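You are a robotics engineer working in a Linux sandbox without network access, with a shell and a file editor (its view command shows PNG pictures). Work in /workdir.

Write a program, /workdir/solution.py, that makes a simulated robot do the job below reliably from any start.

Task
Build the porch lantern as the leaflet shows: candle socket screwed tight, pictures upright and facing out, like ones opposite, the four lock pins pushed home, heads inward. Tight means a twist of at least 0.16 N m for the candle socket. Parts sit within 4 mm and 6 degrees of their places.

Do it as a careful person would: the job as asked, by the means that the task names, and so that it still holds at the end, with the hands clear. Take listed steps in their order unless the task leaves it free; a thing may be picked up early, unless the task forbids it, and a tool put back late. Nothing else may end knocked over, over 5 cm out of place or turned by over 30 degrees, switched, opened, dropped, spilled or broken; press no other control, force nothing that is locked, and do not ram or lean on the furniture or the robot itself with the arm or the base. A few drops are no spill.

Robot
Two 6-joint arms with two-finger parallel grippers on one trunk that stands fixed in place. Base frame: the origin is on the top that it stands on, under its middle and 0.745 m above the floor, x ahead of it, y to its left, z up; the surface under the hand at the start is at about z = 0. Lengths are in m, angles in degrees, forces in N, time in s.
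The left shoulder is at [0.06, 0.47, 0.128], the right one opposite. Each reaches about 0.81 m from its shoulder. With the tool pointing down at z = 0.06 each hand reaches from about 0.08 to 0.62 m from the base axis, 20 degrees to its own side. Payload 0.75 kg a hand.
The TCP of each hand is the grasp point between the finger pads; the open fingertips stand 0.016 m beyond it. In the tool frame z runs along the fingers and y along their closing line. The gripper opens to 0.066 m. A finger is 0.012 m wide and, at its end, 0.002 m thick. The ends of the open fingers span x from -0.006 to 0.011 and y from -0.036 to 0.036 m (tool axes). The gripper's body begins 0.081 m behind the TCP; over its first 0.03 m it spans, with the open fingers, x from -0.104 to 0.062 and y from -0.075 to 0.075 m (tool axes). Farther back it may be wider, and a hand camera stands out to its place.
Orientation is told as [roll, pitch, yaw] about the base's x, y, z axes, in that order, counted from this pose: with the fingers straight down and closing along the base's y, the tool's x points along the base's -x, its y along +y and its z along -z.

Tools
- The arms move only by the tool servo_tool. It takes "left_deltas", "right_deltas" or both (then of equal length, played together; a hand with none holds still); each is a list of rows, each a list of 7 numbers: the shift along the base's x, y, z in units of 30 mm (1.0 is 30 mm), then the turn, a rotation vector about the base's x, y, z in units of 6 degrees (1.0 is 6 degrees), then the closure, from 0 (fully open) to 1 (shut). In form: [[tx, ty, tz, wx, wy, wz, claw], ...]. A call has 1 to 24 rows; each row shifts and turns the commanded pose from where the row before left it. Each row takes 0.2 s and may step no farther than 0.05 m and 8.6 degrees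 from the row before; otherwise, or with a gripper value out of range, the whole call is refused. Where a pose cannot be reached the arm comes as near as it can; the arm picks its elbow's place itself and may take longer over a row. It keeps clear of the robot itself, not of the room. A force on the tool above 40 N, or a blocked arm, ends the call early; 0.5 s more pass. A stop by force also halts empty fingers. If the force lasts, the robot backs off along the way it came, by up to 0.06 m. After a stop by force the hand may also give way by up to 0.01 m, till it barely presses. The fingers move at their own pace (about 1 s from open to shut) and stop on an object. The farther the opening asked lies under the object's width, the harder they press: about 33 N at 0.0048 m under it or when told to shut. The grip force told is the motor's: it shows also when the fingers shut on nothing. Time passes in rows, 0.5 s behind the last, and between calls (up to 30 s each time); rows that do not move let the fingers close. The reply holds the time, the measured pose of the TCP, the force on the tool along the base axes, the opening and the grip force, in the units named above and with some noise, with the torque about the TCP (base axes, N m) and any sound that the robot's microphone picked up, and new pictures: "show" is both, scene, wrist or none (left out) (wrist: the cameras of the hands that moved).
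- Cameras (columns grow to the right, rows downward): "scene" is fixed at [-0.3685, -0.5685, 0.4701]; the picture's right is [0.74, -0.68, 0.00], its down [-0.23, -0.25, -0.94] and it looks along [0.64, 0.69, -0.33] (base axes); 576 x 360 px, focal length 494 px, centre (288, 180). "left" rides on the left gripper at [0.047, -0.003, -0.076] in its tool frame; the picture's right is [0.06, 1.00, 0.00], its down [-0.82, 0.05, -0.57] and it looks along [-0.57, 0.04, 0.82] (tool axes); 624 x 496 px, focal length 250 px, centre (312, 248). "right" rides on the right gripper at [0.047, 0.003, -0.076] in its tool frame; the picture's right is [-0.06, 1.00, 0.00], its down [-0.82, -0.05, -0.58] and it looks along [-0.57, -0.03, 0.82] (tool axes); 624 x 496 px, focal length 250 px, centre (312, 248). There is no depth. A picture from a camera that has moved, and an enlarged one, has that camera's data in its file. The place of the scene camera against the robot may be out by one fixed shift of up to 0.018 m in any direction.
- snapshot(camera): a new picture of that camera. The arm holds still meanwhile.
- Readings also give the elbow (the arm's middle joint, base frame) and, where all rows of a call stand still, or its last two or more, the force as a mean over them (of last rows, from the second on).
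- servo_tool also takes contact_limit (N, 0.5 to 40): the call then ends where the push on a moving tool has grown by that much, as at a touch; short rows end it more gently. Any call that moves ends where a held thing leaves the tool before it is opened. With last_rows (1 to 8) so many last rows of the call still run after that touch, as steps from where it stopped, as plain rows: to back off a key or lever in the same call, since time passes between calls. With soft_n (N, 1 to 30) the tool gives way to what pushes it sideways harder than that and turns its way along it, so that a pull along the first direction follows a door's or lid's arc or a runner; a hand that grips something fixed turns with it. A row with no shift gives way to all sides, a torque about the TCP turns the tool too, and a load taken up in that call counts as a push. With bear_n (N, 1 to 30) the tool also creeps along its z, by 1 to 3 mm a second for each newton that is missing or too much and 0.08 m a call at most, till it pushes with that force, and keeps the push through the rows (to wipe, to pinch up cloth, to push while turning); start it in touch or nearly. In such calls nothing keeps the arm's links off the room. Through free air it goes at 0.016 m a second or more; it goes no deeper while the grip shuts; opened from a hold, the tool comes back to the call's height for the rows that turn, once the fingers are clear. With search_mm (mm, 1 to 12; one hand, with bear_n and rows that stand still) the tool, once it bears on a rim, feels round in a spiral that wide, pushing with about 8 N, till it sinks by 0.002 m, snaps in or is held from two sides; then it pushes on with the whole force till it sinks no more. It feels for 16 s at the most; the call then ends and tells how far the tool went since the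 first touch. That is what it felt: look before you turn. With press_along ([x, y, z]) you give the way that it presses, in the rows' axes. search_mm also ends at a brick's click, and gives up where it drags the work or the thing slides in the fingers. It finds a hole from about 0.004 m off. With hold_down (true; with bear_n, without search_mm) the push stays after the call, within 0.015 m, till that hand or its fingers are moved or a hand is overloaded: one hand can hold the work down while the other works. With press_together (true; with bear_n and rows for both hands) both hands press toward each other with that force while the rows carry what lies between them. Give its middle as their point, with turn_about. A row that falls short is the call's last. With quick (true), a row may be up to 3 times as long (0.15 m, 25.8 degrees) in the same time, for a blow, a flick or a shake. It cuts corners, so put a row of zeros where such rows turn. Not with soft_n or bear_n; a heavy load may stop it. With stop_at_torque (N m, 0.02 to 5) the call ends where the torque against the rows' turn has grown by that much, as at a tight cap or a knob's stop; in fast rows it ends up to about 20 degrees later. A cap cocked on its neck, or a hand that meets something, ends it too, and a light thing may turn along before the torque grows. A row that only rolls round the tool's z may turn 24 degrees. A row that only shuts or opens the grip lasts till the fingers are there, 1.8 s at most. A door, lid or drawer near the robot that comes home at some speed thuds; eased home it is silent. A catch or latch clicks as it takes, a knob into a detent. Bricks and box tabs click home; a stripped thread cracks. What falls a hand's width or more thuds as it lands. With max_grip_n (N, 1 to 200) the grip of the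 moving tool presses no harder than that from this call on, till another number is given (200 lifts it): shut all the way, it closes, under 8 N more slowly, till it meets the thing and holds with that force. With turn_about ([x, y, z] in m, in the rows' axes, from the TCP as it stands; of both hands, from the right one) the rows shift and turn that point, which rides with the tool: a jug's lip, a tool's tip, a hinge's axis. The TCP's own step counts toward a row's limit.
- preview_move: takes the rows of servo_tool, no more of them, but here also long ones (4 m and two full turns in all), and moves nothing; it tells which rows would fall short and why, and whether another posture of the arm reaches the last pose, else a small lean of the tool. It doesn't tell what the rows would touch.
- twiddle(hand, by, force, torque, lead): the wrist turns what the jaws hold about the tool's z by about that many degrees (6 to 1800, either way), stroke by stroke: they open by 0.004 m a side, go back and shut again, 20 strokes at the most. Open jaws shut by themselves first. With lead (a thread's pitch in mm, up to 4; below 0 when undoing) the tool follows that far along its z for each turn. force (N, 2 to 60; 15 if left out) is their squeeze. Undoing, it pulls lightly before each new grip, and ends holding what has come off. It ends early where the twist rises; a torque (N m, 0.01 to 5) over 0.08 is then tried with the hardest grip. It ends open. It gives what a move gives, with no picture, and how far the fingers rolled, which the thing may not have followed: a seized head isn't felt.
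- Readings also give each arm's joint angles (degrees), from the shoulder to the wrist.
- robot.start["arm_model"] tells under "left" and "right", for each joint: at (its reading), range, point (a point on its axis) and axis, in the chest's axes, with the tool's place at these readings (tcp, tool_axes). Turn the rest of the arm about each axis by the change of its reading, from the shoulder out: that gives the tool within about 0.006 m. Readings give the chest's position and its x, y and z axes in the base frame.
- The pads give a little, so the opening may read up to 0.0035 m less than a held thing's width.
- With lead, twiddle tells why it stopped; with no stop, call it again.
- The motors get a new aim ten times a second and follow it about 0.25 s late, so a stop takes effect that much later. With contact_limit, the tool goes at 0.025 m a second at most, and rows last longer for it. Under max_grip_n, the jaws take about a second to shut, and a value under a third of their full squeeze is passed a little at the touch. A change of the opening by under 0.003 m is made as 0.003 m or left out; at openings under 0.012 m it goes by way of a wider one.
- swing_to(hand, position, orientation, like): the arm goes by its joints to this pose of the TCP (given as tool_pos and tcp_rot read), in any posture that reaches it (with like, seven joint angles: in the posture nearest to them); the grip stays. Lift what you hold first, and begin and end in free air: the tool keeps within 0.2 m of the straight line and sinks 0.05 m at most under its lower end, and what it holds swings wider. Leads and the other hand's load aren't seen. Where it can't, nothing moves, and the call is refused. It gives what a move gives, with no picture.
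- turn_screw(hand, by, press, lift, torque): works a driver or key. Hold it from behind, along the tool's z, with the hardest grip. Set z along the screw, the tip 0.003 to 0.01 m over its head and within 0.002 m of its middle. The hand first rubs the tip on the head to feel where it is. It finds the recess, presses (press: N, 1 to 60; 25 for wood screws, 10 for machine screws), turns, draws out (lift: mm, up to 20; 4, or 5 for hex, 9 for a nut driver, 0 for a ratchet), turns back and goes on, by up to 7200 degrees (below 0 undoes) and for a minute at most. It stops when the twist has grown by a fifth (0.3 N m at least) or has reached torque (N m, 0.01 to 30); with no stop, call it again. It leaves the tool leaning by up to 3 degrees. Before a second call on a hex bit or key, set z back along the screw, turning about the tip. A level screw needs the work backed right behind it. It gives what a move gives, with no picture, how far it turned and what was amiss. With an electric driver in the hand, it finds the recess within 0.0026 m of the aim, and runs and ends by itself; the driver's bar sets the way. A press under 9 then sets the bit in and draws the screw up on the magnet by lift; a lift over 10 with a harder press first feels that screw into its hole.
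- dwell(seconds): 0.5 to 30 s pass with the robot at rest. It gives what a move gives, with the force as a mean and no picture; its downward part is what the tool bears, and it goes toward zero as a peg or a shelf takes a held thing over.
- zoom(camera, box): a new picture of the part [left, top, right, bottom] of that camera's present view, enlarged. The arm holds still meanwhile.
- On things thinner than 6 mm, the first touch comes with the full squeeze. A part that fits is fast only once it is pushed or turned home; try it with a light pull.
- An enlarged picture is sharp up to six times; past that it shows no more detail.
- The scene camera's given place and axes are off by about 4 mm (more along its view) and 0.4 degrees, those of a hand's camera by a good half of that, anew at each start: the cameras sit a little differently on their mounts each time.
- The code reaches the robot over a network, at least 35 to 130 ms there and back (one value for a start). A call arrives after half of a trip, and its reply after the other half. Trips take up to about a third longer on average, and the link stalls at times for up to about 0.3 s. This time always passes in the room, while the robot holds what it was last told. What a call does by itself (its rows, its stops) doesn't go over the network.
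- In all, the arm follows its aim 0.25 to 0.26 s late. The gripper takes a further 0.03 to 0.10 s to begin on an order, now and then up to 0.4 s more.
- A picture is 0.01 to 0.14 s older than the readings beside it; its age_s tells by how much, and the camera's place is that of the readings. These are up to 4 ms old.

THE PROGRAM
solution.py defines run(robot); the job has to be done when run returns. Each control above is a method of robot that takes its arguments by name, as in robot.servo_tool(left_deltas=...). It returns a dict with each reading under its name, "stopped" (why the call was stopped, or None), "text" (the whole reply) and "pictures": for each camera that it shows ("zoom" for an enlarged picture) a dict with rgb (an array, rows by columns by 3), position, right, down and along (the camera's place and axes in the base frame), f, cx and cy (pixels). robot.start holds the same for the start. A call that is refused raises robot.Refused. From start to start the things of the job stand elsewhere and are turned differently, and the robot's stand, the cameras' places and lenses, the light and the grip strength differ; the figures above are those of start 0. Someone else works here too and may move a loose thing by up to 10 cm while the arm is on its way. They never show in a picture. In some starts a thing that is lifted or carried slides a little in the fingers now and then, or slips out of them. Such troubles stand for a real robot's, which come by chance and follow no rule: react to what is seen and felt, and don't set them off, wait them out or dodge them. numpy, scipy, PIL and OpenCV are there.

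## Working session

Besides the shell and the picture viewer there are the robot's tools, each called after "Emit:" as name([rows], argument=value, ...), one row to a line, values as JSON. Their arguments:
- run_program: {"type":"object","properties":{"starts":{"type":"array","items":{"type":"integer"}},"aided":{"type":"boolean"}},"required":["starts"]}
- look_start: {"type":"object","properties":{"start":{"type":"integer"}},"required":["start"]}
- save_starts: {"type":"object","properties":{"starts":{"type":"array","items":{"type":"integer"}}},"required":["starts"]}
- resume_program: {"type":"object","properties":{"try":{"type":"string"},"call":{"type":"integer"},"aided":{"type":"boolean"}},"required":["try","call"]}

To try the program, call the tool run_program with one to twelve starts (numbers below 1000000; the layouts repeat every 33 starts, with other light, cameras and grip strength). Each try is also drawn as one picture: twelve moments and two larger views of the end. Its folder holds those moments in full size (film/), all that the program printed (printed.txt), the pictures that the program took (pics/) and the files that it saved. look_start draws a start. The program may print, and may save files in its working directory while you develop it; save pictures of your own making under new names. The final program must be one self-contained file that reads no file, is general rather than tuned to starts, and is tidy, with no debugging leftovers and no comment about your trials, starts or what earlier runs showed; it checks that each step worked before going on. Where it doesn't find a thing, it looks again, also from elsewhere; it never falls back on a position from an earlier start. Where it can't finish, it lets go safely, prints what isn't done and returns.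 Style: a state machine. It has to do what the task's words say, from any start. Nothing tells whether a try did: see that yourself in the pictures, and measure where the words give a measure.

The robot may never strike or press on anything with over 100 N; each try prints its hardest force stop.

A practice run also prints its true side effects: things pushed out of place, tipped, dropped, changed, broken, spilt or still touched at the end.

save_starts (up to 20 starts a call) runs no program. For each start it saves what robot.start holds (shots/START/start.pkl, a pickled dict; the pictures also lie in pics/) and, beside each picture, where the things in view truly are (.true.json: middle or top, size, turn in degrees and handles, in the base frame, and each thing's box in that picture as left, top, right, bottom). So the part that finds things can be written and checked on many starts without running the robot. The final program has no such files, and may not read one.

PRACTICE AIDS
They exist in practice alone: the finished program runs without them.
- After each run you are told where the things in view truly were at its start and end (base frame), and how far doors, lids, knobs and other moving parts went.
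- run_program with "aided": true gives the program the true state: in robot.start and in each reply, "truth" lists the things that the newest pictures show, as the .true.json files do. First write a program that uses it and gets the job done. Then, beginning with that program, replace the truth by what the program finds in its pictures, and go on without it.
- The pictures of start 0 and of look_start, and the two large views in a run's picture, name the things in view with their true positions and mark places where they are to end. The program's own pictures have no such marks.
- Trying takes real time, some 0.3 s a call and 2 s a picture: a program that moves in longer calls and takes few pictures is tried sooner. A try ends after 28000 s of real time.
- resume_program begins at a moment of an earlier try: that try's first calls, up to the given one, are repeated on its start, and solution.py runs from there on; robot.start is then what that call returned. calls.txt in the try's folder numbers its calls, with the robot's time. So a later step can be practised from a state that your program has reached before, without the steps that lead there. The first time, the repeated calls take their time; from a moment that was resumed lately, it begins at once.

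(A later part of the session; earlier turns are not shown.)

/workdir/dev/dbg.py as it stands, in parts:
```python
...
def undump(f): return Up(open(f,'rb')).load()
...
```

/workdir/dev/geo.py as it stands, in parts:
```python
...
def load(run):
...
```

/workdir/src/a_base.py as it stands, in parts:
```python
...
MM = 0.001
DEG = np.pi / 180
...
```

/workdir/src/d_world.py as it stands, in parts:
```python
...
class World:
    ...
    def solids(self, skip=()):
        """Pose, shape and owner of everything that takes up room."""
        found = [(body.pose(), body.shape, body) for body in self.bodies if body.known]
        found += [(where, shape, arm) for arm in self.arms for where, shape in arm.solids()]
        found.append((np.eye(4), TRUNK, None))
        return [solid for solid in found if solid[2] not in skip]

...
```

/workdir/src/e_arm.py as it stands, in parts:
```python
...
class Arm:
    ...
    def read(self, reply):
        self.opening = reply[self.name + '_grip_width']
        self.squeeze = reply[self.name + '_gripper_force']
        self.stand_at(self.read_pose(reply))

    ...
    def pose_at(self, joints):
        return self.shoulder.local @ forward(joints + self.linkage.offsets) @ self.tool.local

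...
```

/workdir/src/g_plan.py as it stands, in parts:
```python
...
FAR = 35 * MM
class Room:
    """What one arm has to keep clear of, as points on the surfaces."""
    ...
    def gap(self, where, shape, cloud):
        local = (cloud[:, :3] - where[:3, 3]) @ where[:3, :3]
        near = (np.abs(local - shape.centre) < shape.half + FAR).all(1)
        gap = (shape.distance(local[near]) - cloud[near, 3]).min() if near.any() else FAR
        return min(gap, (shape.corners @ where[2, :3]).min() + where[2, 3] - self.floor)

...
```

```bash
cd /workdir && cat src/e_arm.py src/f_find.py src/g_plan.py
```

```text
# ---------------------------------------------------------------- the arms

WIDEST = 0.066
PLAY = np.array([0.16, 0.40, 0.37, 0.15, 0.17, 0.10]) * DEG
JOINT_OFFSETS = np.diag((np.array([1.5, 1.5, 1.5, 4, 3, 4]) * DEG) ** 2)
SHOULDER_MOUNT = spread(6, 0.3)
CAMERA_MOUNT = spread(2.5, 0.25)
STRAY = spread(0.4, 0.14)


def camera_pose(data):
    left, _, right = np.linalg.svd(np.array([data['right'], data['down'], data['along']]).T)
    return pose(data['position'], left @ right)


class Arm:
    """One arm: its calibration, its readings and its moves. Joint angles are as they are read."""

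    def __init__(self, world, link, name):
        self.world, self.link, self.name = world, link, name
        self.side = 1 if name == 'left' else -1
        self.nominal = pose((0.06, self.side * 0.47, 0.128))
        self.shoulder = Node(world, None, self.nominal, SHOULDER_MOUNT)
        self.linkage = Linkage(world, self.shoulder, JOINT_OFFSETS)
        self.tool = Node(world, self.linkage, np.eye(4), STRAY)
        start = link.robot.start
        self.mount = inverse(self.read_pose(start)) @ camera_pose(start['pictures'][name])
        self.camera = Camera(world, name, self.tool, self.mount, CAMERA_MOUNT, start['pictures'][name])
        self.command = inverse(self.nominal) @ self.read_pose(start)
        self.closure, self.held = 0.0, None
        self.read(start)
        world.arms.append(self)

    @property
    def joints(self):
        return self.linkage.readings

    def doubt_calibration(self):
        self.shoulder.forget(SHOULDER_MOUNT)
        self.linkage.forget(JOINT_OFFSETS)
        self.tool.forget(STRAY)
        self.camera.forget(CAMERA_MOUNT)
        self.shoulder.local, self.camera.local = self.nominal, self.mount

    def read_pose(self, reply):
        rotation = Rotation.from_euler('xyz', reply[self.name + '_tcp_rot'], degrees=True)
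        return pose(reply[self.name + '_tool_pos'], rotation.as_matrix() @ TOOL_DOWN)

    def read(self, reply):
        self.opening = reply[self.name + '_grip_width']
        self.squeeze = reply[self.name + '_gripper_force']
        self.stand_at(self.read_pose(reply))

    def stand_at(self, read_pose):
        self.set_joints(solve_joints(inverse(self.nominal) @ read_pose))

    def set_joints(self, joints):
        self.tool.fade(np.exp(-norm(joints - self.joints) / 0.8), STRAY)
        self.linkage.readings = joints

    def pose(self):
        return self.tool.pose()

    def pose_at(self, joints):
        return self.shoulder.local @ forward(joints + self.linkage.offsets) @ self.tool.local

    def joints_for(self, tool):
        wanted = inverse(self.shoulder.local) @ tool @ inverse(self.tool.local)
        return solve_joints(wanted) - self.linkage.offsets

    def room(self, joints):
        """How far the joints are from their nearest limit; negative beyond it."""
        cranked = joints[2] + self.linkage.offsets[2] - JOINT_LOW[2]
        return min((joints - JOINT_LOW).min(), (JOINT_HIGH - joints).min(), cranked)

    def solids(self, joints=None, opening=None):
        joints = self.joints if joints is None else joints
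        upper, fore, tool = (self.shoulder.local @ link
                             for link in links(joints + self.linkage.offsets))
        tool = tool @ self.tool.local
        fingers = finger_poses(self.opening if opening is None else opening)
        return [(tool @ finger, FINGER) for finger in fingers] + \
            [(tool, PALM), (fore, FOREARM_LINK), (upper, UPPER_LINK)]

    def row(self, aim):
        """The servo row that takes the commanded pose to an aim; shifts count in 0.1 mm."""
        shift = (aim[:3, 3] - self.command[:3, 3]).round(4)
        rotation = turn_vector(aim[:3, :3] @ self.command[:3, :3].T)
        self.command = pose(self.command[:3, 3] + shift, aim[:3, :3])
        return [float(value) for value in (*shift / 0.03, *rotation / (6 * DEG), self.closure)]

    def rows(self, aims, pace):
        """Rows through joint aims, none longer than the pace allows."""
        rows, last = [], solve_joints(self.command)
        for aim in aims:
            step = difference(forward(last), forward(aim))
            count = int(max(norm(step[:3]) / pace, norm(step[3:]) / (pace * 3),
                            np.abs(aim - last).max() / (pace * 3.5))) + 1
            rows += [self.row(forward(last + (aim - last) * (k + 1) / count)) for k in range(count)]
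            last = aim
        return rows

    def follow(self, path, pace=0.03, free=True, **options):
        """Moves through joint angles, leading each joint by its friction.

        In free air the miss at the end corrects the estimate of the commanded pose.
        """
        aims, last, lead = [], self.joints, np.zeros(6)
        for joints in path:
            moving = np.abs(joints - last) > 0.04 * DEG
            lead = np.where(moving, PLAY * np.sign(joints - last), lead)
            last = np.where(moving, joints, last)
            aims.append(joints + lead)
        rows = self.rows(aims + aims[-1:], pace)
        for first in range(0, len(rows), 24):
            reply = self.link.call('servo_tool', **{self.name + '_deltas': rows[first:first + 24]},
                                   **options)
            if reply['stopped']:
                self.anchor()
                return reply['stopped']
        if free:
            self.command = forward(aims[-1] + 0.55 * (self.joints - path[-1]) * (lead != 0))
        return None

    def anchor(self):
        """After a call that chose its own way, the commanded pose is where the tool is."""
        self.command = forward(self.joints)

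    def line(self, goal, start=None, step=0.008):
        """Joint angles along a straight line of the tool."""
        start = self.pose() if start is None else start
        offset = difference(start, goal)
        count = int(max(norm(offset[:3]) / step, norm(offset[3:]) / (6 * step))) + 1
        return [self.joints_for(start @ small_pose(offset * (k + 1) / count)) for k in range(count)]

    def glide(self, goal, step=0.008, **options):
        path = self.line(goal, step=step)
        if min(self.room(joints) for joints in path) < -3 * DEG:
            raise StepFailed(f'the {self.name} arm cannot follow a straight line there')
        return self.follow(path, **options)

    def settle(self, goal, points, tolerance, tries=6):
        """Nudges the tool until points that ride on it are level with their goals."""
        riding = apply(inverse(goal), points)
        for _ in range(tries):
            miss = apply(self.pose(), riding) - points
            if norm(miss * [1, 1, 0.5], axis=1).max() < tolerance:
                return True
            wanted = self.joints_for(goal)
            self.follow([np.where(np.abs(wanted - self.joints) > 0.05 * DEG, wanted, self.joints)])
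        return False

    def set_opening(self, opening, **options):
        self.closure = float(np.clip(1 - opening / WIDEST, 0, 1))
        rows = [[0.0] * 6 + [self.closure]] * 3
        self.link.call('servo_tool', **{self.name + '_deltas': rows}, **options)


class Link:
    """The calls to the robot; each reply brings the arms' readings up to date."""

    def __init__(self, robot, world):
        self.robot, self.world = robot, world

    def call(self, name, **arguments):
        try:
            reply = getattr(self.robot, name)(**arguments)
        except self.robot.Refused as refusal:
            raise StepFailed(f'{name} was refused: {refusal}') from refusal
        for arm in self.world.arms:
            if arm.name + '_tool_pos' in reply:
                arm.read(reply)
        return reply


# ---------------------------------------------------------------- finding things by colour

WORK_AREA = np.array([[-0.06, -0.42], [0.68, 0.74]])
TABLE_HUE = np.array([0.25, 0.32])
# Ranges of log brightness, log red/green and log green/blue, counted from the table's colour.
COLOURS = {
    'dark': ((-0.95, -0.1), (-0.14, 0.08), (-0.34, -0.11)),
    'red': ((-1.8, 0.2), (0.12, 0.9), (-0.25, 0.3)),
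    'brass': ((-1.6, 0.6), (-0.15, 0.4), (0.17, 1.5)),
    'wood': ((0.22, 1.2), (-0.3, -0.06), (-0.15, 0.06)),
    'wax': ((0.25, 1.2), (-0.3, -0.11), (-0.25, -0.08)),
    'maple': ((-1.8, 0.3), (0.5, 2.5), (-0.6, 0.3)),
    'pine': ((-2.0, 0.0), (-1.6, -0.42), (-0.4, 0.6)),
}


def log_colours(rgb):
    logs = np.log(cv2.GaussianBlur(rgb.astype(np.float32), (0, 0), 0.7) + 8)
    return np.dstack([logs.mean(2), logs[..., 0] - logs[..., 1], logs[..., 1] - logs[..., 2]])


def in_work_area(points):
    return ((points[..., :2] > WORK_AREA[0]) & (points[..., :2] < WORK_AREA[1])).all(-1)


class Pattern:
    """Points of a resting shape that show its colour from above, and points that do not."""

    def __init__(self, shape, colour, marks, blanks, step, least, height=0.0):
        self.shape, self.colour, self.least, self.height = shape, colour, least, height * MM
        self.marks, self.blanks, self.step = np.vstack(marks) * MM, np.vstack(blanks) * MM, step * MM
        reach = norm((self.marks - self.marks[0])[:, :2], axis=1).max()
        count = int(2 * np.pi / shape.symmetry * reach / self.step) + 1 if shape.symmetry else 1
        self.yaws = np.arange(count) * 2 * np.pi / max(shape.symmetry, 1) / count


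def lattice(xs, ys, zs):
    return np.array(list(itertools.product(xs, ys, zs)), float)


def border(half, z, count=4):
    return along(np.array(outline(rectangle(half, half, z))), np.full(4, count))[0]


POST_PLACES = rectangle(32.5, 32.5, 31)
RACK_FLOOR = 8


def post_set_shape():
    """The holder with its posts, as far as they look the same in any turn."""
    solids, edges = [box(56, 56, 0, 31)], wires(box(56, 56, 0, 31))
    for x, y, z in POST_PLACES:
        shaft, head = box(11, 11, z, z + POST_BODY, x, y), box(6, 6, z + POST_BODY, z + POST_TOP, x, y)
        solids += [shaft, head]
        edges += wires(shaft) + uprights(head)
    return Shape(solids, edges, symmetry=4)


def rail_shape():
    """The top rail of a panel, which shows from above however the panels hide each other."""
    rail = box(PANEL_HALF_WIDTH, 2.5, PANEL_HEIGHT - 9, PANEL_HEIGHT)
    return Shape([rail], outline(rail[4:]) + uprights(rail), symmetry=2)


PATTERNS = {
    'base': Pattern(BASE, 'dark', [lattice((12, -12, 34, -34), (20, -20, 36, -36), [BASE_TOP]),
                                   border(70, BASE_TOP)], [border(92, BASE_TOP)], 7, 0.72),
    'post holder': Pattern(post_set_shape(), 'red',
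                           [place + lattice([0], [0], (165, 135, 100, 60, 15)) for place in POST_PLACES],
                           [lattice((-60, 0, 60), (-32, 32), (100, 165)),
                            lattice((-32, 32), (-60, 0, 60), (100, 165)),
                            POST_PLACES + (0, 0, 190)], 5, 0.5),
    'panel': Pattern(rail_shape(), 'wood',
                     [lattice((0, -12, 12, -24, 24, -36, 36, -49, 49), [0], [PANEL_HEIGHT])],
                     [lattice((-30, 0, 30), (-9, 9), [PANEL_HEIGHT]),
                      lattice((-59, -58, 58, 59), (-1, 1), [PANEL_HEIGHT])], 2, 0.65, RACK_FLOOR),
    'frame': Pattern(FRAME, 'dark', [lattice((35, -35), [0], [12]), border(68, 12), border(53, 12, 3)],
                     [border(88, 12), lattice((-25, 0, 25), (-29, 29), [12])], 6, 0.6),
    'socket': Pattern(SOCKET, 'brass', [[(0, 0, 28)], circle(16, 29, 12)], [circle(30, 26, 12)], 3, 0.55),
    'candle': Pattern(CANDLE, 'wax', [circle(9, 50, 6), circle(14, 50, 10)], [circle(25, 50, 12)],
                      3, 0.5),
    'pin': Pattern(PIN, 'wood', [[(-7, 0, 16)], lattice((-10, -4), (-3, 3), [16]),
                                 lattice((8, 12, 16, 20, 23), [0], [6])],
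                   [lattice((12, 20), (-8, 8), [6]), [(33, 0, 6), (-21, 0, 16), (-7, 12, 16),
                                                      (-7, -12, 16)]], 1.6, 0.55),
}


class Colours:
    """A picture's colours, counted from the table's, and which pixels show no known thing."""

    def __init__(self, world, picture):
        self.picture, self.where = picture, picture.camera.pose()
        self.values = log_colours(picture.rgb)
        grid = np.stack(np.meshgrid(*(np.arange(3, size + 3, 6) for size in picture.size)), -1)
        ground = self.on_plane(grid.reshape(-1, 2), 0.0)
        clear = ~world.screen(picture.camera, self.where)(apply(inverse(self.where), ground))
        self.clear = clear.reshape(grid.shape[:2])
        cells = np.minimum(grid.reshape(-1, 2), picture.size - 1)[clear & in_work_area(ground)]
        table = self.values[cells[:, 1], cells[:, 0]]
        table = table[(np.abs(table[:, 1:] - TABLE_HUE) < 0.09).all(1)]
        if len(table) > 700:
            picture.camera.table_colours.append(np.median(table, axis=0))
        self.values -= np.median(picture.camera.table_colours or [(4.75, *TABLE_HUE)], axis=0)

    def on_plane(self, pixels, height):
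        """Where the pixels' rays meet a level plane, or else a point far along them."""
        rays = np.c_[(pixels - self.picture.centre) / self.picture.focal, np.ones(len(pixels))]
        rays = rays @ self.where[:3, :3].T
        length = (self.where[2, 3] - height) / np.maximum(-rays[:, 2:], 1e-6)
        return self.where[:3, 3] + rays * np.clip(length, 0.01, 2)

    def mask(self, colour):
        low, high = np.array(COLOURS[colour]).T
        return ((self.values > low) & (self.values < high)).all(2)

    def sample(self, mask, points):
        """The mask at points of the base frame, and which of them can be told."""
        pixels = self.picture.project(apply(inverse(self.where), points))
        x, y = np.moveaxis(np.clip(pixels.round(), 0, self.picture.size - 1).astype(int), -1, 0)
        return mask[y, x], self.picture.contains(pixels, 0) & self.clear[y // 6, x // 6]

    def candidates(self, pattern, count=4):
        """The resting poses at which a pattern matches best."""
        mask = self.mask(pattern.colour)
        y, x = np.nonzero(mask)
        keys = self.on_plane(np.c_[x, y][self.clear[y // 6, x // 6]], pattern.marks[0, 2] + pattern.height)
        keys = keys[in_work_area(keys)]
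        keys = keys[np.unique(np.round(keys[:, :2] / pattern.step) @ (1, 4096), return_index=True)[1]]
        keys = keys[RANDOM.permutation(len(keys))[:2500]]
        scores, poses = [], []
        for yaw in pattern.yaws:
            origins = keys - rot_z(yaw) @ pattern.marks[0]
            score = np.zeros(len(keys))
            for points, sign, share in ((pattern.marks, 1, 0.75), (pattern.blanks, -1, 0.5)):
                hits, told = self.sample(mask, origins[:, None] + points @ rot_z(yaw).T)
                score += sign * (hits & told).sum(1) / np.maximum(told.sum(1), 1)
                score -= told.mean(1) < share
            scores.append(score)
            poses.append(np.c_[origins[:, :2], np.full(len(keys), yaw)])
        scores, poses, found = np.concatenate(scores), np.concatenate(poses), []
        while len(found) < count and len(scores) and scores.max() > pattern.least:
            x, y, yaw = poses[(scores + 1e-3 * RANDOM.random(len(scores))).argmax()]
            found.append(pose((x, y, pattern.height), rot_z(yaw)))
            scores[norm(poses[:, :2] - (x, y), axis=1) < min(pattern.shape.radius, 0.025) + 3 * pattern.step] = -1
        return found


# ---------------------------------------------------------------- keeping clear

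TRAVEL_MARGIN = 14 * MM
FAR = 35 * MM


class Room:
    """What one arm has to keep clear of, as points on the surfaces."""

    def __init__(self, arm, skip=(), extra=()):
        world = arm.world
        self.arm, self.floor = arm, world.floor
        solids = world.solids([arm, arm.held, *skip]) + [(*solid, None) for solid in extra]
        solids += [(other.shoulder.local, PEDESTAL, None) for other in world.arms]
        clouds = [np.c_[apply(where, shape.skin),
                        np.full(len(shape.skin), 12 * MM if isinstance(owner, Arm) else 0)]
                  for where, shape, owner in solids]
        self.cloud = np.vstack(clouds + [np.c_[world.fence, np.zeros(len(world.fence))]])
        self.pedestal = np.arange(len(self.cloud)) >= sum(len(cloud) for cloud in clouds[:-2])

    def gap(self, where, shape, cloud):
        local = (cloud[:, :3] - where[:3, 3]) @ where[:3, :3]
        near = (np.abs(local - shape.centre) < shape.half + FAR).all(1)
        gap = (shape.distance(local[near]) - cloud[near, 3]).min() if near.any() else FAR
        return min(gap, (shape.corners @ where[2, :3]).min() + where[2, 3] - self.floor)

    def clearance(self, joints, opening=None, load=None):
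        """The least gap round the arm and a load (shape, pose in the tool); negative if none."""
        arm = self.arm
        if arm.room(joints) < -1.5 * DEG:
            return -1.0
        solids = arm.solids(joints, opening)
        tool = solids[2][0]
        near = self.cloud[((self.cloud[:, :3] - tool[:3, 3]) ** 2).sum(1) < 0.28 ** 2]
        gaps = [self.gap(*solids[0], near), self.gap(*solids[1], near),
                self.gap(*solids[2], near) - 5 * MM,
                self.gap(*solids[3], self.cloud[~self.pedestal]) - 10 * MM,
                self.gap(*solids[4], self.cloud[~self.pedestal & (self.cloud[:, 2] > 0.15)]) - 10 * MM]
        if load:
            gaps.append(self.gap(tool @ load[1], load[0], near))
        return min(gaps)

    def route(self, goal, start=None):
        """Joint angles from the present ones to a goal, round everything in the way."""
        arm = self.arm
        start = arm.joints if start is None else start
        load = arm.held and (arm.held.shape, arm.held.local)
        ends = [(arm.pose_at(joints), self.clearance(joints, load=load)) for joints in (start, goal)]

        def passable(joints):
            tool = arm.pose_at(joints)
            if load and tilt_of(tool @ load[1]) > 0.4 + max(tilt_of(end @ load[1]) for end, _ in ends):
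                return False
            need = min(TRAVEL_MARGIN, *(gap - 1.5 * MM + 0.15 * norm(tool[:3, 3] - end[:3, 3])
                                        for end, gap in ends))
            return self.clearance(joints, load=load) >= need

        nodes = [start, goal] + [arm.joints_for(raised(end, height))
                                 for end, _ in ends for height in (0.03, 0.07, 0.12, 0.18)]
        blocked, cleared = set(), set()
        for _ in range(4):
            nodes = nodes[:2] + [joints for joints in nodes[2:] if arm.room(joints) > 0 and passable(joints)]
            while True:
                chain = shortest_chain(nodes, blocked)
                if chain is None:
                    break
                legs = [(a, b) for a, b in zip(chain, chain[1:]) if leg_key(a, b) not in cleared]
                for a, b in legs:
                    steps = joint_line(a, b)
                    if not all(passable(steps[k]) for k in RANDOM.permutation(len(steps) - 1)):
                        blocked.add(leg_key(a, b))
                        break
                    cleared.add(leg_key(a, b))
                else:
                    return chain[1:]
            for _ in range(30):
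                end = ends[RANDOM.integers(2)][0]
                place = blend(ends[0][0], ends[1][0], RANDOM.random())[:3, 3] + RANDOM.normal(0, 0.08, 3)
                place[2] = RANDOM.uniform(0.15, 0.42)
                nodes.append(arm.joints_for(pose(place, rot_z(RANDOM.normal(0, 1)) @ end[:3, :3])))
        raise StepFailed(f'no free way for the {arm.name} arm')


JOINT_LEVERS = np.array([0.55, 0.5, 0.45, 0.25, 0.3, 0.12])


def leg_key(start, end):
    return start.tobytes(), end.tobytes()


def joint_line(start, end):
    count = int(norm((end - start) * JOINT_LEVERS) / 0.016) + 1
    return [start + (end - start) * (k + 1) / count for k in range(count)]


def shortest_chain(nodes, blocked):
    """The shortest way from the first node to the second that takes no blocked leg."""
    scaled = np.array(nodes) * JOINT_LEVERS
    lengths = norm(scaled[:, None] - scaled, axis=2) + 0.01
    for (i, a), (j, b) in itertools.product(enumerate(nodes), repeat=2):
        if leg_key(a, b) in blocked:
            lengths[i, j] = 0
    total, before = dijkstra(lengths, indices=0, return_predecessors=True)
    chain = [1]
    while np.isfinite(total[1]) and chain[0] != 0:
        chain.insert(0, before[chain[0]])
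    return [nodes[index] for index in chain] if np.isfinite(total[1]) else None


def travel(arm, joints):
    """Takes an arm through free air to joint angles."""
    chain = [arm.joints] + Room(arm).route(joints)
    path = [step for a, b in zip(chain, chain[1:]) for step in joint_line(a, b)[::-2][::-1]]
    stopped = arm.follow(path + path[-1:], pace=0.025 if arm.held else 0.04)
    if stopped:
        raise StepFailed(f'the {arm.name} arm was stopped on its way: {stopped}')
    if norm(arm.pose()[:3, 3] - arm.pose_at(joints)[:3, 3]) > 6 * MM:
        arm.follow([joints])
```

```bash
cd /workdir && cat src/h_eyes.py src/z_job.py dev/dbg.py dev/build.sh
```

```text
# ---------------------------------------------------------------- looking

SIGHT = np.array([-0.12, 0.0, 0.993])
RESTING = spread([15, 15, 0.4], [0.2, 0.2, 10])
LEANING = spread([15, 15, 0.5], [2.5, 0.3, 10])


class Eyes:
    """Aims the cameras, takes pictures and works them into the estimate."""

    def __init__(self, world, link):
        self.world, self.link = world, link
        start = link.robot.start['pictures']
        self.scene = Camera(world, 'scene', None, camera_pose(start['scene']), spread(12, 0.45),
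                            start['scene'])
        self.cells = lattice(*(np.arange(low + 0.02, high, 0.035) for low, high in WORK_AREA.T), [0.02])
        self.times_seen = np.zeros(len(self.cells))

    def shoot(self, camera, points=None, margin=0.012):
        """A picture, enlarged to the given points; None if they are out of view."""
        if points is None:
            data = self.link.call('snapshot', camera=camera.name)['pictures'][camera.name]
        else:
            seen = apply(inverse(camera.pose()), points)
            pixels = camera.lens.project(seen)
            if not camera.lens.contains(pixels, -20).any():
                return None
            scale = camera.lens.focal / max(np.median(seen[:, 2]), 0.03)
            low, high = (np.clip(ends, 0, camera.lens.size) for ends in
                         (pixels.min(0) - margin * scale, pixels.max(0) + margin * scale))
            share = np.clip(max(*(high - low) / camera.lens.size, scale / 5000), 1 / 6, 1)
            size = camera.lens.size * share
            corner = np.clip((low + high - size) / 2, 0, camera.lens.size - size)
            box = [float(value) for value in (*corner, *corner + size)]
            data = self.link.call('zoom', camera=camera.name, box=box)['pictures']['zoom']
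        for arm in self.world.arms:
            if arm.camera is camera:
                arm.stand_at(camera_pose(data) @ inverse(arm.mount))
        return Picture(data, camera)

    def measure(self, picture, last=()):
        """Fits every known body in a picture: first the large and steady ones."""
        if picture is None:
            return {}
        bodies = sorted(self.world.bodies, key=lambda body: (
            body in last, body.shape is not BASE, -body.shape.radius))
        return self.world.measure(picture, bodies)

    def in_view(self, camera, where, points, skip=()):
        seen = apply(inverse(where), points)
        visible = camera.lens.contains(camera.lens.project(seen), 8)
        visible[visible] = ~self.world.screen(camera, where, skip)(seen[visible])
        return visible

    def viewpoints(self, arm, target, distances, count=60, spin=0.5):
        """Joint angles at which the arm's camera has a target in its clear upper half."""
        offset = target - arm.shoulder.local[:3, 3]
        found = []
        for _ in range(count * 25):
            rotation = tool_rotation(np.arctan2(offset[1], offset[0]) + RANDOM.uniform(-1.7, 1.7),
                                     RANDOM.uniform(-0.2, 1.4), RANDOM.uniform(-spin, spin))
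            place = target - rotation @ (SIGHT * RANDOM.uniform(*distances) + arm.mount[:3, 3])
            joints = arm.joints_for(pose(place, rotation))
            if arm.room(joints) > 4 * DEG and np.abs(joints[3]) < 2 and place[0] > 0.1:
                found.append(joints)
            if len(found) == count:
                break
        return found

    def take_best(self, arm, views, worth, extra=()):
        """Moves the arm to the worthiest of the views that it can get to."""
        room = Room(arm, extra=extra)
        views = [joints for joints in views if room.clearance(joints) > TRAVEL_MARGIN + 4 * MM]
        values = [worth(joints, arm.pose_at(joints) @ arm.camera.local)
                  - 0.15 * norm((joints - arm.joints) * JOINT_LEVERS) for joints in views]
        for index in np.argsort(values)[::-1][:4]:
            try:
                room.route(views[index])
            except StepFailed:
                continue
            travel(arm, views[index])
            return True
        return False

    def aim(self, arm, points, skip=(), distances=(0.16, 0.42), unlike=(), extra=(), steep=0.6):
        """Moves an arm to where its camera sees the points well, from a new side if need be."""
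        target = points.mean(0)

        def worth(_, where):
            line = where[:3, 3] - target
            direction = line / norm(line)
            likeness = max([abs(direction @ other) for other in unlike], default=0)
            return 2 * self.in_view(arm.camera, where, points, skip).mean() - 1.2 * norm(line) \
                - likeness ** 2 - 0.6 * abs(direction[2] - steep)
        return self.take_best(arm, self.viewpoints(arm, target, distances), worth, extra)

    def line_of_sight(self, camera, points):
        line = camera.pose()[:3, 3] - points.mean(0)
        return line / norm(line)

    def scan(self, arm, wanted, focus=None):
        """Looks at the part of the table seen least, and finds what it can of the wanted bodies."""
        need = 0.35 ** self.times_seen * (1 if focus is None else
                                          np.exp(-norm(self.cells - focus, axis=1) / 0.12))
        near = need * (norm(self.cells - arm.shoulder.local[:3, 3], axis=1) < 0.68)
        targets = self.cells[RANDOM.choice(len(near), 12, p=near ** 2 / (near ** 2).sum())]

        def covered(where):
            offsets = where[:3, 3] - self.cells
            return self.in_view(arm.camera, where, self.cells) \
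                & (norm(offsets, axis=1) < 0.62) & (norm(offsets[:, :2], axis=1) < 1.2 * offsets[:, 2])
        views = [view for target in targets for view in self.viewpoints(arm, target, (0.34, 0.5), 5, 1.5)]
        self.take_best(arm, views, lambda _, where: 4 * need[covered(where)].sum() / need.sum())
        self.spot(arm.camera, wanted)
        self.times_seen += covered(arm.camera.pose())

    def spot(self, camera, wanted):
        """Finds wanted bodies in a camera's present view."""
        picture = self.shoot(camera)
        self.measure(picture)
        for name, pattern in PATTERNS.items():
            missing = [body for body in wanted if body.name == name and not body.known]
            guesses = Colours(self.world, picture).candidates(pattern, len(missing) + 1) if missing else []
            for guess in guesses:
                close = picture
                if missing and pattern.shape.radius < 0.06:
                    close = self.shoot(camera, apply(guess, pattern.shape.corners), 0.025)
                    guess = next(iter(Colours(self.world, close).candidates(pattern, 1)), None)
                if missing and guess is not None and self.confirm(close, missing[0], pattern, guess):
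                    missing.pop(0)

    def confirm(self, picture, body, pattern, guess):
        """Takes a guess as the body's pose if the edges bear it out."""
        shape, body.shape = body.shape, pattern.shape
        body.put(None, guess, LEANING if shape is PANEL else RESTING)
        scale = picture.focal / norm(picture.camera.pose()[:3, 3] - body.middle())
        fit = self.world.fit(picture, body, 2 + 1.2 * pattern.step * scale)
        body.known = bool(fit and fit.good and fit.support > 0.58)
        if body.known:
            self.world.absorb(picture.camera, body, fit)
        body.shape = shape
        return body.known

    def calibrate(self, arm, base, count):
        """Pictures of the base from postures that differ as much as they can."""
        top = apply(base.pose(), rectangle(80, 80, BASE_TOP) * MM)
        postures, album = [arm.joints], []
        for _ in range(count + 3):
            def worth(joints, where):
                novelty = min(norm((joints - other) * (2, 2, 2, 1, 1, 0.6)) for other in postures)
                return novelty + 2 * self.in_view(arm.camera, where, top, [base]).mean()
            self.take_best(arm, self.viewpoints(arm, top.mean(0), (0.3, 0.55), spin=1.6), worth)
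            picture = self.shoot(arm.camera, apply(base.pose(), BASE.corners), 0.05)
            postures.append(arm.joints)
            fit = self.world.fit(picture, base)
            if fit and fit.good and fit.count > 60:
                self.world.absorb(arm.camera, base, fit)
                album.append((arm, arm.joints, fit))
            if len(album) == count:
                return album
        raise StepFailed(f'the {arm.name} camera does not show the base')

    def recalibrate(self, base, album):
        """Works through the calibration fits anew, now about the nearly right values."""
        present = [arm.joints for arm in self.world.arms]
        for arm in self.world.arms:
            arm.doubt_calibration()
        base.forget(RESTING)
        for arm, joints, fit in album:
            arm.set_joints(joints)
            self.world.absorb(arm.camera, base, fit)
        for arm, joints in zip(self.world.arms, present):
            arm.set_joints(joints)


# ---------------------------------------------------------------- the job

class Job:
    """The state machine. Each state is a method that returns the next state."""

    def __init__(self, robot):
        self.world = World()
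        self.link = Link(robot, self.world)
        self.left, self.right = (Arm(self.world, self.link, name) for name in ('left', 'right'))
        self.eyes = Eyes(self.world, self.link)
        add = self.world.add
        self.base, self.frame = add('base', BASE), add('frame', FRAME)
        self.socket, self.candle = add('socket', SOCKET), add('candle', CANDLE)
        self.holder, self.rack = add('post holder', POST_HOLDER), add('panel holder', PANEL_HOLDER)
        self.posts = [add('post', POST) for _ in range(4)]
        self.panels = [add('panel', PANEL) for _ in range(4)]
        self.pins = [add('pin', PIN) for _ in range(4)]
        self.state = 'calibrate'

    def run(self):
        while self.state:
            self.state = getattr(self, self.state)()

    def other(self, arm):
        return self.right if arm is self.left else self.left

    def park(self, arm):
        joints = np.array([-25 * arm.side, -42, 108, 0, 80, 0]) * DEG
        if norm(joints - arm.joints) > 0.1:
            travel(arm, joints)

    def calibrate(self):
        """Finds the base and learns from it how the arms truly stand."""
        self.world.floor = 0.215
        for arm in self.world.arms:
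            arm.glide(raised(arm.pose(), max(0.29 - arm.pose()[2, 3], 0.01)), 0.02)
        self.park(self.right)
        for _ in range(8):
            if not self.base.known:
                self.eyes.scan(self.left, [self.base], np.array([0.34, 0.08, 0]))
        album = self.eyes.calibrate(self.left, self.base, 6)
        self.park(self.left)
        album += self.eyes.calibrate(self.right, self.base, 6)
        self.eyes.recalibrate(self.base, album)
        return 'survey'

    def survey(self):
        """Looks over the table till every part is found."""
        self.eyes.times_seen[:] = 0
        wanted = [self.holder, *self.panels, self.frame, self.socket, self.candle, *self.pins]
        for arm in [self.right] * 3 + [self.left] * 4 + ([self.right] * 2 + [self.left] * 2) * 3:
            if all(body.known for body in wanted):
                break
            self.park(self.other(arm))
            self.eyes.scan(arm, wanted)
            self.fill_holders()
        self.world.floor = 0.0
        return None

    def fill_holders(self):
        """A found holder tells where its posts are, and the panels where their holder is."""
        if self.holder.known and not self.posts[0].known:
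            for post, place in zip(self.posts, POST_PLACES):
                post.put(self.holder, self.holder.pose() @ pose(place * MM), spread(0.6, [0.5, 0.5, 2]))
        if all(panel.known for panel in self.panels) and not self.rack.known:
            middle = np.mean([panel.pose()[:3, 3] for panel in self.panels], axis=0) * (1, 1, 0)
            self.rack.put(None, pose(middle, rot_z(yaw_of(self.panels[0].pose()))),
                          spread([3, 5, 0.3], [0.1, 0.1, 2]))


def run(robot):
    Job(robot).run()


# ================= dev harness =================
import pickle,io,os,time,traceback,sys
np.set_printoptions(precision=2,suppress=True,linewidth=200)
G=globals();D=dict(n=0,pic=0,job=None,truth=None,t=0,t0=time.time())
class Pk(pickle.Pickler):
    def persistent_id(s,o):
        if isinstance(o,(Shape,Pattern)) or (isinstance(o,type) and G.get(o.__name__) is o):
            for k,v in G.items():
                if v is o: return k
            for k,v in PATTERNS.items():
                if v is o: return 'PATTERNS["%s"]'%k
                if v.shape is o: return 'PATTERNS["%s"].shape'%k
        if o is D.get('robot',D): return 'D.get("robot")'
class Up(pickle.Unpickler):
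    def persistent_load(s,k): return eval(k,G)
def dump(o,f):
    with open(f,'wb') as h: Pk(h).dump(o)
def undump(f): return Up(open(f,'rb')).load()
def log(*a): print(f"[{D['n']} p{D['pic']} {D['t']:.0f}s]",*a,flush=True)
def six(v): return np.r_[v[:3]*1e3,v[3:]/DEG].round(1)
def nm(b): return b.name.replace(' ','')+(str([x for x in b.world.bodies if x.name==b.name].index(b)) if b.name in('post','panel','pin') else '')
def wrap(cls,name):
    old=getattr(cls,name)
    def deco(f): setattr(cls,name,lambda *a,**k: f(old,*a,**k))
    return deco
def overlay(p):
    if not hasattr(p,'im'): p.im=cv2.resize((255*(p.rgb[:,:,::-1]/255.)**.75).astype(np.uint8),None,fx=1.5,fy=1.5,interpolation=cv2.INTER_CUBIC)
    return p.im
def show(im,fit,s=1.5):
    for u,n,m in zip(fit.samples.pixels,fit.samples.normals,fit.matches):
        t=np.array([n[1],-n[0]])*1.5;a,b=((u-t+.5)*s-.5)*16,((u+t+.5)*s-.5)*16
        cv2.line(im,tuple(a.astype(int)),tuple(b.astype(int)),(0 if fit.good else 255,int(255*min(1,2*m)),int(255*min(1,2-2*m))),1,cv2.LINE_AA,4)
@wrap(Link,'call')
def _(old,s,name,**k):
    D['n']+=1;r=old(s,name,**k);D['t']=r.get('time',D['t']);D['reply']=r
    if r.get('truth'): D['truth']=r['truth']
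    if r['stopped']: log('STOPPED',name,r['stopped'])
    snd=[l for l in r['text'].split('\n') if 'sound' in l.lower() or 'heard' in l.lower()]
    if snd: log(snd)
    return r
@wrap(Eyes,'shoot')
def _(old,s,*a,**k):
    p=old(s,*a,**k)
    if p is not None:
        D['pic']+=1;p.id=D['pic'];ok,enc=cv2.imencode('.png',p.rgb)
        dump((s.world,p.camera,dict(f=p.focal,cx=p.centre[0]+.5,cy=p.centre[1]+.5),enc),f'w{p.id:03d}.pkl');cv2.imwrite(f'o{p.id:03d}.jpg',overlay(p))
    return p
@wrap(World,'fit')
def _(old,s,p,b,*a,**k):
    e=inverse(p.camera.pose())@b.pose();f=old(s,p,b,*a,**k)
    if f:
        D.setdefault('fits',[]).append(f"{nm(b)} {f.count} {f.support:.2f} s{f.surprise:.1f}{'' if f.good else ' BAD'} {norm((f.relative-e)[:3]@np.r_[f.samples.points.mean(0),1])*1e3:.1f}")
        if not D.get('inm'): log(p.camera.name,'fit',D['fits'].pop())
        show(overlay(p),f)
        if hasattr(p,'id'): cv2.imwrite(f'o{p.id:03d}.jpg',p.im)
    return f
@wrap(World,'measure')
def _(old,s,p,*a,**k):
    D['inm']=1;D['fits']=[];r=old(s,p,*a,**k);D['inm']=0;log(f'o{getattr(p,"id",0):03d}',p.camera.name,'z%.1f'%(p.focal/p.camera.lens.focal),'|'.join(D['fits']));return r
def reload_pic(f):
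    w,cam,d,enc=undump(f);d['rgb']=cv2.imdecode(enc,1);return w,Picture(d,cam)
def report(job):
    for a in job.world.arms: log(a.name,'off',a.linkage.offsets/DEG,'sh',six(difference(a.nominal,a.shoulder.local)),'cam',six(difference(a.mount,a.camera.local)))
    log('; '.join(f"{nm(b)} {(b.middle()*1e3).round().astype(int)} {yaw_of(b.pose())/DEG:.0f}" if b.known else nm(b)+' ???' for b in job.world.bodies))
def run(robot):
    D['robot']=robot
    if RESUME:
        job,D['n'],D['pic']=undump(RESUME);job.link.robot=robot
    else: job=Job(robot)
    D['job']=job
    for name in STATES:
        @wrap(Job,name)
        def _(old,s,*a,name=name):
            if not a:
                dump((s,D['n'],D['pic']),f"s{D['n']:04d}_{name}.pkl");log('==',name,f"real {time.time()-D['t0']:.0f} cpu {time.process_time():.0f}")
                if STOP(s,name): raise KeyboardInterrupt
            try: return old(s,*a)
            except StepFailed as e: log('FAILED',name,e);raise
    try: job.run()
    except KeyboardInterrupt: pass
    except Exception: traceback.print_exc(file=sys.stdout)
    report(job);dump((job,D['n'],D['pic']),'end.pkl');log(f"real {time.time()-D['t0']:.0f} cpu {time.process_time():.0f}")
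#!/bin/bash
# usage: build.sh [resume pkl|-] [stop expr over s,name] ; dev build with harness
cd /workdir; R=${1:--}; [ "$R" = "-" ] && R=None || R="'/workdir/$R'"
{ cat src/*.py dev/dbg.py; echo "RESUME=$R"; echo "STOP=lambda s,name: ${2:-False}"; echo "STATES=[k for k,v in vars(Job).items() if callable(v) and v.__code__.co_argcount==1 and k not in('run','fill_holders') and (k in('calibrate',) or \"return '%s'\"%k in SRC or \"else '%s'\"%k in SRC)]" | sed "s/^/SRC=$(cat src/*.py | grep -o "\(return\|else\) '[a-z_]*'" | sort -u | tr '\n' ' ' | sed 's/^/"/;s/$/"/')\n/"; [ -f dev/extra.py ] && cat dev/extra.py; } > solution.py
python -c "exec(open('/workdir/solution.py').read());print(STATES)"
```

```bash
cd /workdir && ls runs runs/016_start0 && cat runs/016_start0/printed.txt | tail -30; cat dev/t.py; cat dev/truth.py; cat dev/mont.py
```

```text
runs:
002_start1
004_start0
005_start0
006_start0
007_start0
008_start0
009_start0
010_start0
011_start0
012_start0
013_start0
014_start0
015_start0
016_start0

runs/016_start0:
calls.txt
end.pkl
film
film.png
pics
printed.txt
s0000_calibrate.pkl
solution.py
[2 p0 3s] FAILED calibrate no free way for the right arm
Traceback (most recent call last):
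  File "solution.py", line 1503, in run
    try: job.run()
         ~~~~~~~^^
  File "solution.py", line 1372, in run
    self.state = getattr(self, self.state)()
                 ~~~~~~~~~~~~~~~~~~~~~~~~~^^
  File "solution.py", line 1448, in <lambda>
    def deco(f): setattr(cls,name,lambda *a,**k: f(old,*a,**k))
                                                 ~^^^^^^^^^^^^
  File "solution.py", line 1501, in _
    try: return old(s,*a)
                ~~~^^^^^^
  File "solution.py", line 1387, in calibrate
    self.park(self.right)
    ~~~~~~~~~^^^^^^^^^^^^
  File "solution.py", line 1380, in park
    travel(arm, joints)
    ~~~~~~^^^^^^^^^^^^^
  File "solution.py", line 1167, in travel
    chain = [arm.joints] + Room(arm).route(joints)
                           ~~~~~~~~~~~~~~~^^^^^^^^
  File "solution.py", line 1136, in route
    raise StepFailed(f'no free way for the {arm.name} arm')
<run_path>.StepFailed: no free way for the right arm
[2 p0 3s] left off [0. 0. 0. 0. 0. 0.] sh [0. 0. 0. 0. 0. 0.] cam [0. 0. 0. 0. 0. 0.]
[2 p0 3s] right off [0. 0. 0. 0. 0. 0.] sh [0. 0. 0. 0. 0. 0.] cam [0. 0. 0. 0. 0. 0.]
[2 p0 3s] base ???; frame ???; socket ???; candle ???; postholder ???; panelholder ???; post0 ???; post1 ???; post2 ???; post3 ???; panel0 ???; panel1 ???; panel2 ???; panel3 ???; pin0 ???; pin1 ???; pin2 ???; pin3 ???
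[2 p0 3s] real 2 cpu 1
import pickle,numpy as np,cv2
out=pickle.load(open('dev/col.pkl','rb'))
def lc(x): L=np.log(x+8.);return np.c_[L.mean(1),L[:,0]-L[:,1],L[:,1]-L[:,2]]
names=['table','lantern base','lantern frame','grooved post','candle socket','battery candle','lock pin','post holder','panel holder','maple panel'];cols=[(128,128,128),(255,0,255),(200,0,120),(0,0,255),(0,160,255),(255,255,255),(0,255,0),(0,255,255),(0,160,160),(255,160,0)]
im=np.zeros((600,1800,3),np.uint8);T=[]
for k,c in zip(names,cols):
    A=[]
    for s,h,D in out:
        t=np.median(lc(D['table']),0)
        if k=='table': T.append(t)
        if k in D and len(D[k])>10: x=lc(D[k])-t;A.append(x[np.random.choice(len(x),150 if k=='table' else 40)])
    n=len(A);A=np.vstack(A);print(k,n,np.percentile(A,[5,50,95],axis=0).T.round(2).tolist())
    for j,(a,b) in enumerate(((1,2),(1,0),(2,0))):
        sc={0:200,1:450,2:300}
        for p in A: cv2.circle(im,(int(j*600+280+p[a]*sc[a]),int((350 if b==2 else 200)-p[b]*sc[b])),1,c,-1)
print(np.percentile(T,[0,50,100],axis=0).round(2));cv2.imwrite('dev/a.png',im)
import json,numpy as np
def things(s):
    th={}
    for c in ('scene','left','right'):
        for t in json.load(open(f'/workdir/shots/{s}/pics/000_{c}.true.json'))['things']: th[(t['name'],tuple(t['centre']))]=t
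    return list(th.values())
import sys,cv2,numpy as np
def mont(fs,out,cols=3,w=624,h=496):
    ims=[]
    for f in fs:
        im=cv2.imread(f) if isinstance(f,str) else f
        s=min(w/im.shape[1],h/im.shape[0])
        r=cv2.resize(im,None,fx=s,fy=s,interpolation=cv2.INTER_AREA if s<1 else cv2.INTER_CUBIC)
        t=np.zeros((h,w,3),np.uint8);t[:r.shape[0],:r.shape[1]]=r[:h,:w]
        if isinstance(f,str): cv2.putText(t,f.split('/')[-1][:-4],(3,14),0,.5,(0,255,255),1)
        ims.append(t)
    while len(ims)%cols: ims.append(np.zeros_like(ims[0]))
    cv2.imwrite(out,np.vstack([np.hstack(ims[i:i+cols]) for i in range(0,len(ims),cols)]))
if __name__=='__main__':
    cols=int(sys.argv[1]);w=int(sys.argv[2])
    mont(sys.argv[3:],'/workdir/dev/a.png',cols,w,int(w*496/624))
```

View /workdir/start0/pics/000_scene.png

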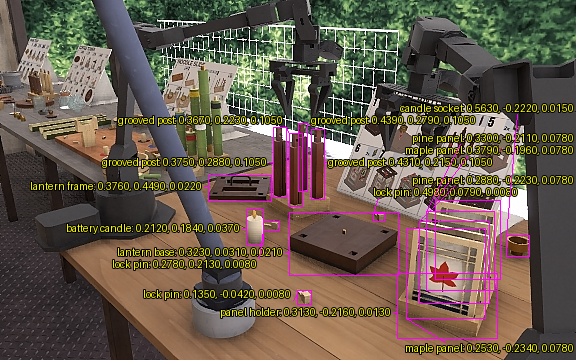

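```bash
cd /workdir && cat > dev/load.py <<'E'
import sys,os
os.chdir('/workdir')
import glob
exec(''.join(open(f).read() for f in sorted(glob.glob('/workdir/src/*.py')))+open('/workdir/dev/dbg.py').read(),globals())
E
cat > dev/t.py <<'E'
exec(open('/workdir/dev/load.py').read())
job,_,_=undump('runs/016_start0/end.pkl')
a=job.right;r=Room(a)
for j in (a.joints,np.array([25,-42,108,0,80,0])*DEG):
    print(j/DEG,a.pose_at(j)[:3,3],[round(r.gap(*s,r.cloud[~r.pedestal]),3) for s in a.solids(j)])
E
python dev/t.py
```

```text
[ 53.33  29.69  34.52  -0.18 116.66  52.85] [ 0.34 -0.1   0.29] [0.035, 0.035, 0.035, 0.035, np.float64(-0.128)]
[ 25. -42. 108.   0.  80.   0.] [ 0.27 -0.37  0.35] [0.035, 0.035, 0.035, 0.035, np.float64(-0.129)]
```

```bash
cd /workdir && python - <<'E'
import re
p='src/g_plan.py';s=open(p).read()
s=s.replace('''    def gap(self, where, shape, cloud):
        local = (cloud[:, :3] - where[:3, 3]) @ where[:3, :3]
        near = (np.abs(local - shape.centre) < shape.half + FAR).all(1)
        gap = (shape.distance(local[near]) - cloud[near, 3]).min() if near.any() else FAR
        return min(gap, (shape.corners @ where[2, :3]).min() + where[2, 3] - self.floor)
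''','''    @staticmethod
    def distance(where, shape, cloud):
        local = (cloud[:, :3] - where[:3, 3]) @ where[:3, :3]
        near = (np.abs(local - shape.centre) < shape.half + FAR).all(1)
        return (shape.distance(local[near]) - cloud[near, 3]).min() if near.any() else FAR

    def gap(self, where, shape, cloud):
        lowest = (shape.corners @ where[2, :3]).min() + where[2, 3]
        return min(self.distance(where, shape, cloud), lowest - self.floor)
''')
s=s.replace("self.gap(*solids[4], self.cloud[~self.pedestal & (self.cloud[:, 2] > 0.15)]) - 10 * MM]","self.distance(*solids[4], self.cloud[~self.pedestal & (self.cloud[:, 2] > 0.15)]) - 10 * MM]")
open(p,'w').write(s)
E
dev/build.sh
```

```text
['calibrate', 'survey']
```

Emit:
run_program(starts=[0])

```text
start 0: the program ran to its end; ended at 170 s after 76 calls; force stops 0; side effects: none; picture: runs/017_start0/film.png
truly, at the start (base frame, m): lantern base middle [0.323, 0.031, 0.021], turned -172.0 degrees; battery candle middle [0.212, 0.184, 0.037], turned -67.0 degrees; grooved post middle [0.375, 0.288, 0.105], turned -97.0 degrees; grooved post middle [0.439, 0.279, 0.105], turned -7.0 degrees; lock pin middle [0.278, 0.213, 0.008], turned -67.0 degrees; grooved post middle [0.367, 0.223, 0.105], turned -97.0 degrees; lock pin middle [0.135, -0.042, 0.008], turned -109.0 degrees; grooved post middle [0.431, 0.215, 0.105], turned -7.0 degrees; lock pin middle [0.498, 0.079, 0.008], turned -117.0 degrees; maple panel middle [0.253, -0.234, 0.078], turned -73.0 degrees; pine panel middle [0.288, -0.223, 0.078], turned -73.0 degrees; maple panel middle [0.379, -0.196, 0.078], turned -73.0 degrees; pine panel middle [0.33, -0.211, 0.078], turned -73.0 degrees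; lantern frame middle [0.376, 0.449, 0.022], turned 135.0 degrees; candle socket middle [0.563, -0.222, 0.015], turned 157.0 degrees; panel holder middle [0.313, -0.216, 0.013], turned -73.0 degrees
truly, at the end (base frame, m): lantern base middle [0.323, 0.031, 0.021], turned -172.0 degrees; battery candle middle [0.212, 0.184, 0.037], turned -67.0 degrees; grooved post middle [0.375, 0.288, 0.105], turned -97.0 degrees; lock pin middle [0.149, 0.308, 0.008], turned -122.0 degrees; grooved post middle [0.439, 0.279, 0.105], turned -7.0 degrees; lock pin middle [0.278, 0.213, 0.008], turned -67.0 degrees; grooved post middle [0.367, 0.223, 0.105], turned -97.0 degrees; lock pin middle [0.135, -0.042, 0.008], turned -109.0 degrees; grooved post middle [0.431, 0.215, 0.105], turned -7.0 degrees; lock pin middle [0.498, 0.079, 0.008], turned -117.0 degrees; maple panel middle [0.253, -0.234, 0.078], turned -73.0 degrees; pine panel middle [0.288, -0.223, 0.078], turned -73.0 degrees; maple panel middle [0.379, -0.196, 0.078], turned -73.0 degrees; pine panel middle [0.33, -0.211, 0.078], turned -73.0 degrees; lantern frame middle [0.376, 0.449, 0.022], turned 135.0 degrees; candle socket middle [0.563, -0.222, 0.015], turned 157.0 degrees
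eft fit base 250 0.63 s1.1 0.4
[31 p8 86s] right fit base 284 0.89 s2.1 46.6
[35 p9 100s] right fit base 316 0.85 s2.5 14.8
[38 p10 110s] right fit base 290 0.95 s2.4 6.5
[40 p11 116s] right fit base 364 0.88 s2.6 1.6
[43 p12 124s] right fit base 323 0.80 s2.1 1.2
[46 p13 133s] right fit base 346 0.86 s2.7 2.8
[46 p13 133s] == survey real 144 cpu 6
[48 p14 136s] o014 right z1.0 base 101 0.80 s1.7 1.4
[49 p15 136s] right fit panel0 154 0.98 s1.7 2.0
[52 p18 136s] right fit candle 124 0.60 s5.6 18.7
[53 p19 136s] right fit pin0 123 0.74 s2.1 3.1
[54 p20 136s] right fit pin1 85 0.56 s1.5 1.5
[55 p21 136s] right fit pin1 57 0.28 s3.4 BAD 4.6
[56 p22 136s] right fit pin1 64 0.65 s0.9 1.6
[58 p23 143s] o023 right z1.0 base 106 0.80 s1.7 2.0|pin1 14 0.76 s0.2 0.1
[58 p23 143s] right fit postholder 208 0.16 s1.9 BAD 7.9
[59 p24 143s] right fit panel1 150 0.98 s2.7 2.2
[60 p25 143s] right fit panel2 152 0.94 s1.3 3.3
[63 p28 143s] right fit socket 109 0.87 s1.7 1.4
[64 p29 143s] right fit pin2 124 0.62 s1.9 1.6
[66 p31 143s] right fit pin3 57 0.43 s1.7 BAD 1.8
[68 p32 150s] o032 right z1.0 base 88 0.73 s1.1 0.9|panel0 77 0.83 s1.3 0.9|panel1 80 0.68 s1.0 1.1|panel2 85 0.79 s1.2 0.8|candle 54 0.67 s2.5 1.1|socket 53 0.85 s1.3 0.7|pin0 19 0.67 s0.7 0.4|pin2 16 0.61 s0.7 0.3
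[68 p32 150s] right fit postholder 177 0.17 s1.1 BAD 8.9
[68 p32 150s] right fit postholder 169 0.20 s2.6 BAD 4.4
[69 p33 150s] right fit panel3 115 0.95 s1.9 3.3
[69 p33 150s] right fit frame 87 0.63 s2.0 3.3
[70 p34 150s] right fit pin3 61 0.59 s1.1 2.5
[73 p35 162s] o035 left z1.0 frame 171 0.69 s1.5 1.4
[76 p36 170s] o036 left z1.0 frame 124 0.86 s1.5 1.7|pin1 16 0.17 s0.9 BAD 1.1
[76 p36 170s] left fit postholder 146 0.68 s3.2 9.8
[76 p36 170s] left off [ 0.67  0.15 -0.58 -1.96 -0.62 -4.62] sh [-1.7  3.  -1.3 -0.2  0.2 -0. ] cam [-1.2  1.2 -0.4  0.  -0.1 -0.1]
[76 p36 170s] right off [-1.9  -0.06 -0.78  6.62 -0.95  1.96] sh [-1.3 -5.8 -0.4  0.3  0.3 -0. ] cam [ 3.  -2.2 -1.6  0.1 -0.1 -0.1]
[76 p36 170s] base [328  32  21] 8; frame [380 450  22] 135; socket [ 568 -221   15] -1; candle [217 186  37] -5; postholder [407 250  15] 82; panelholder [ 318 -215   13] 107; post0 [435 214 105] 82; post1 [443 278 105] 82; post2 [379 287 105] 82; post3 [370 222 105] 82; panel0 [ 258 -233   77] 107; panel1 [ 336 -210   77] 107; panel2 [ 386 -194   78] 107; panel3 [ 292 -223   77] 107; pin0 [140 -41   8] 71; pin1 [502  79   8] 63; pin2 [283 213   8] 112; pin3 [153 308   8] 58
[76 p36 170s] real 207 cpu 16
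```

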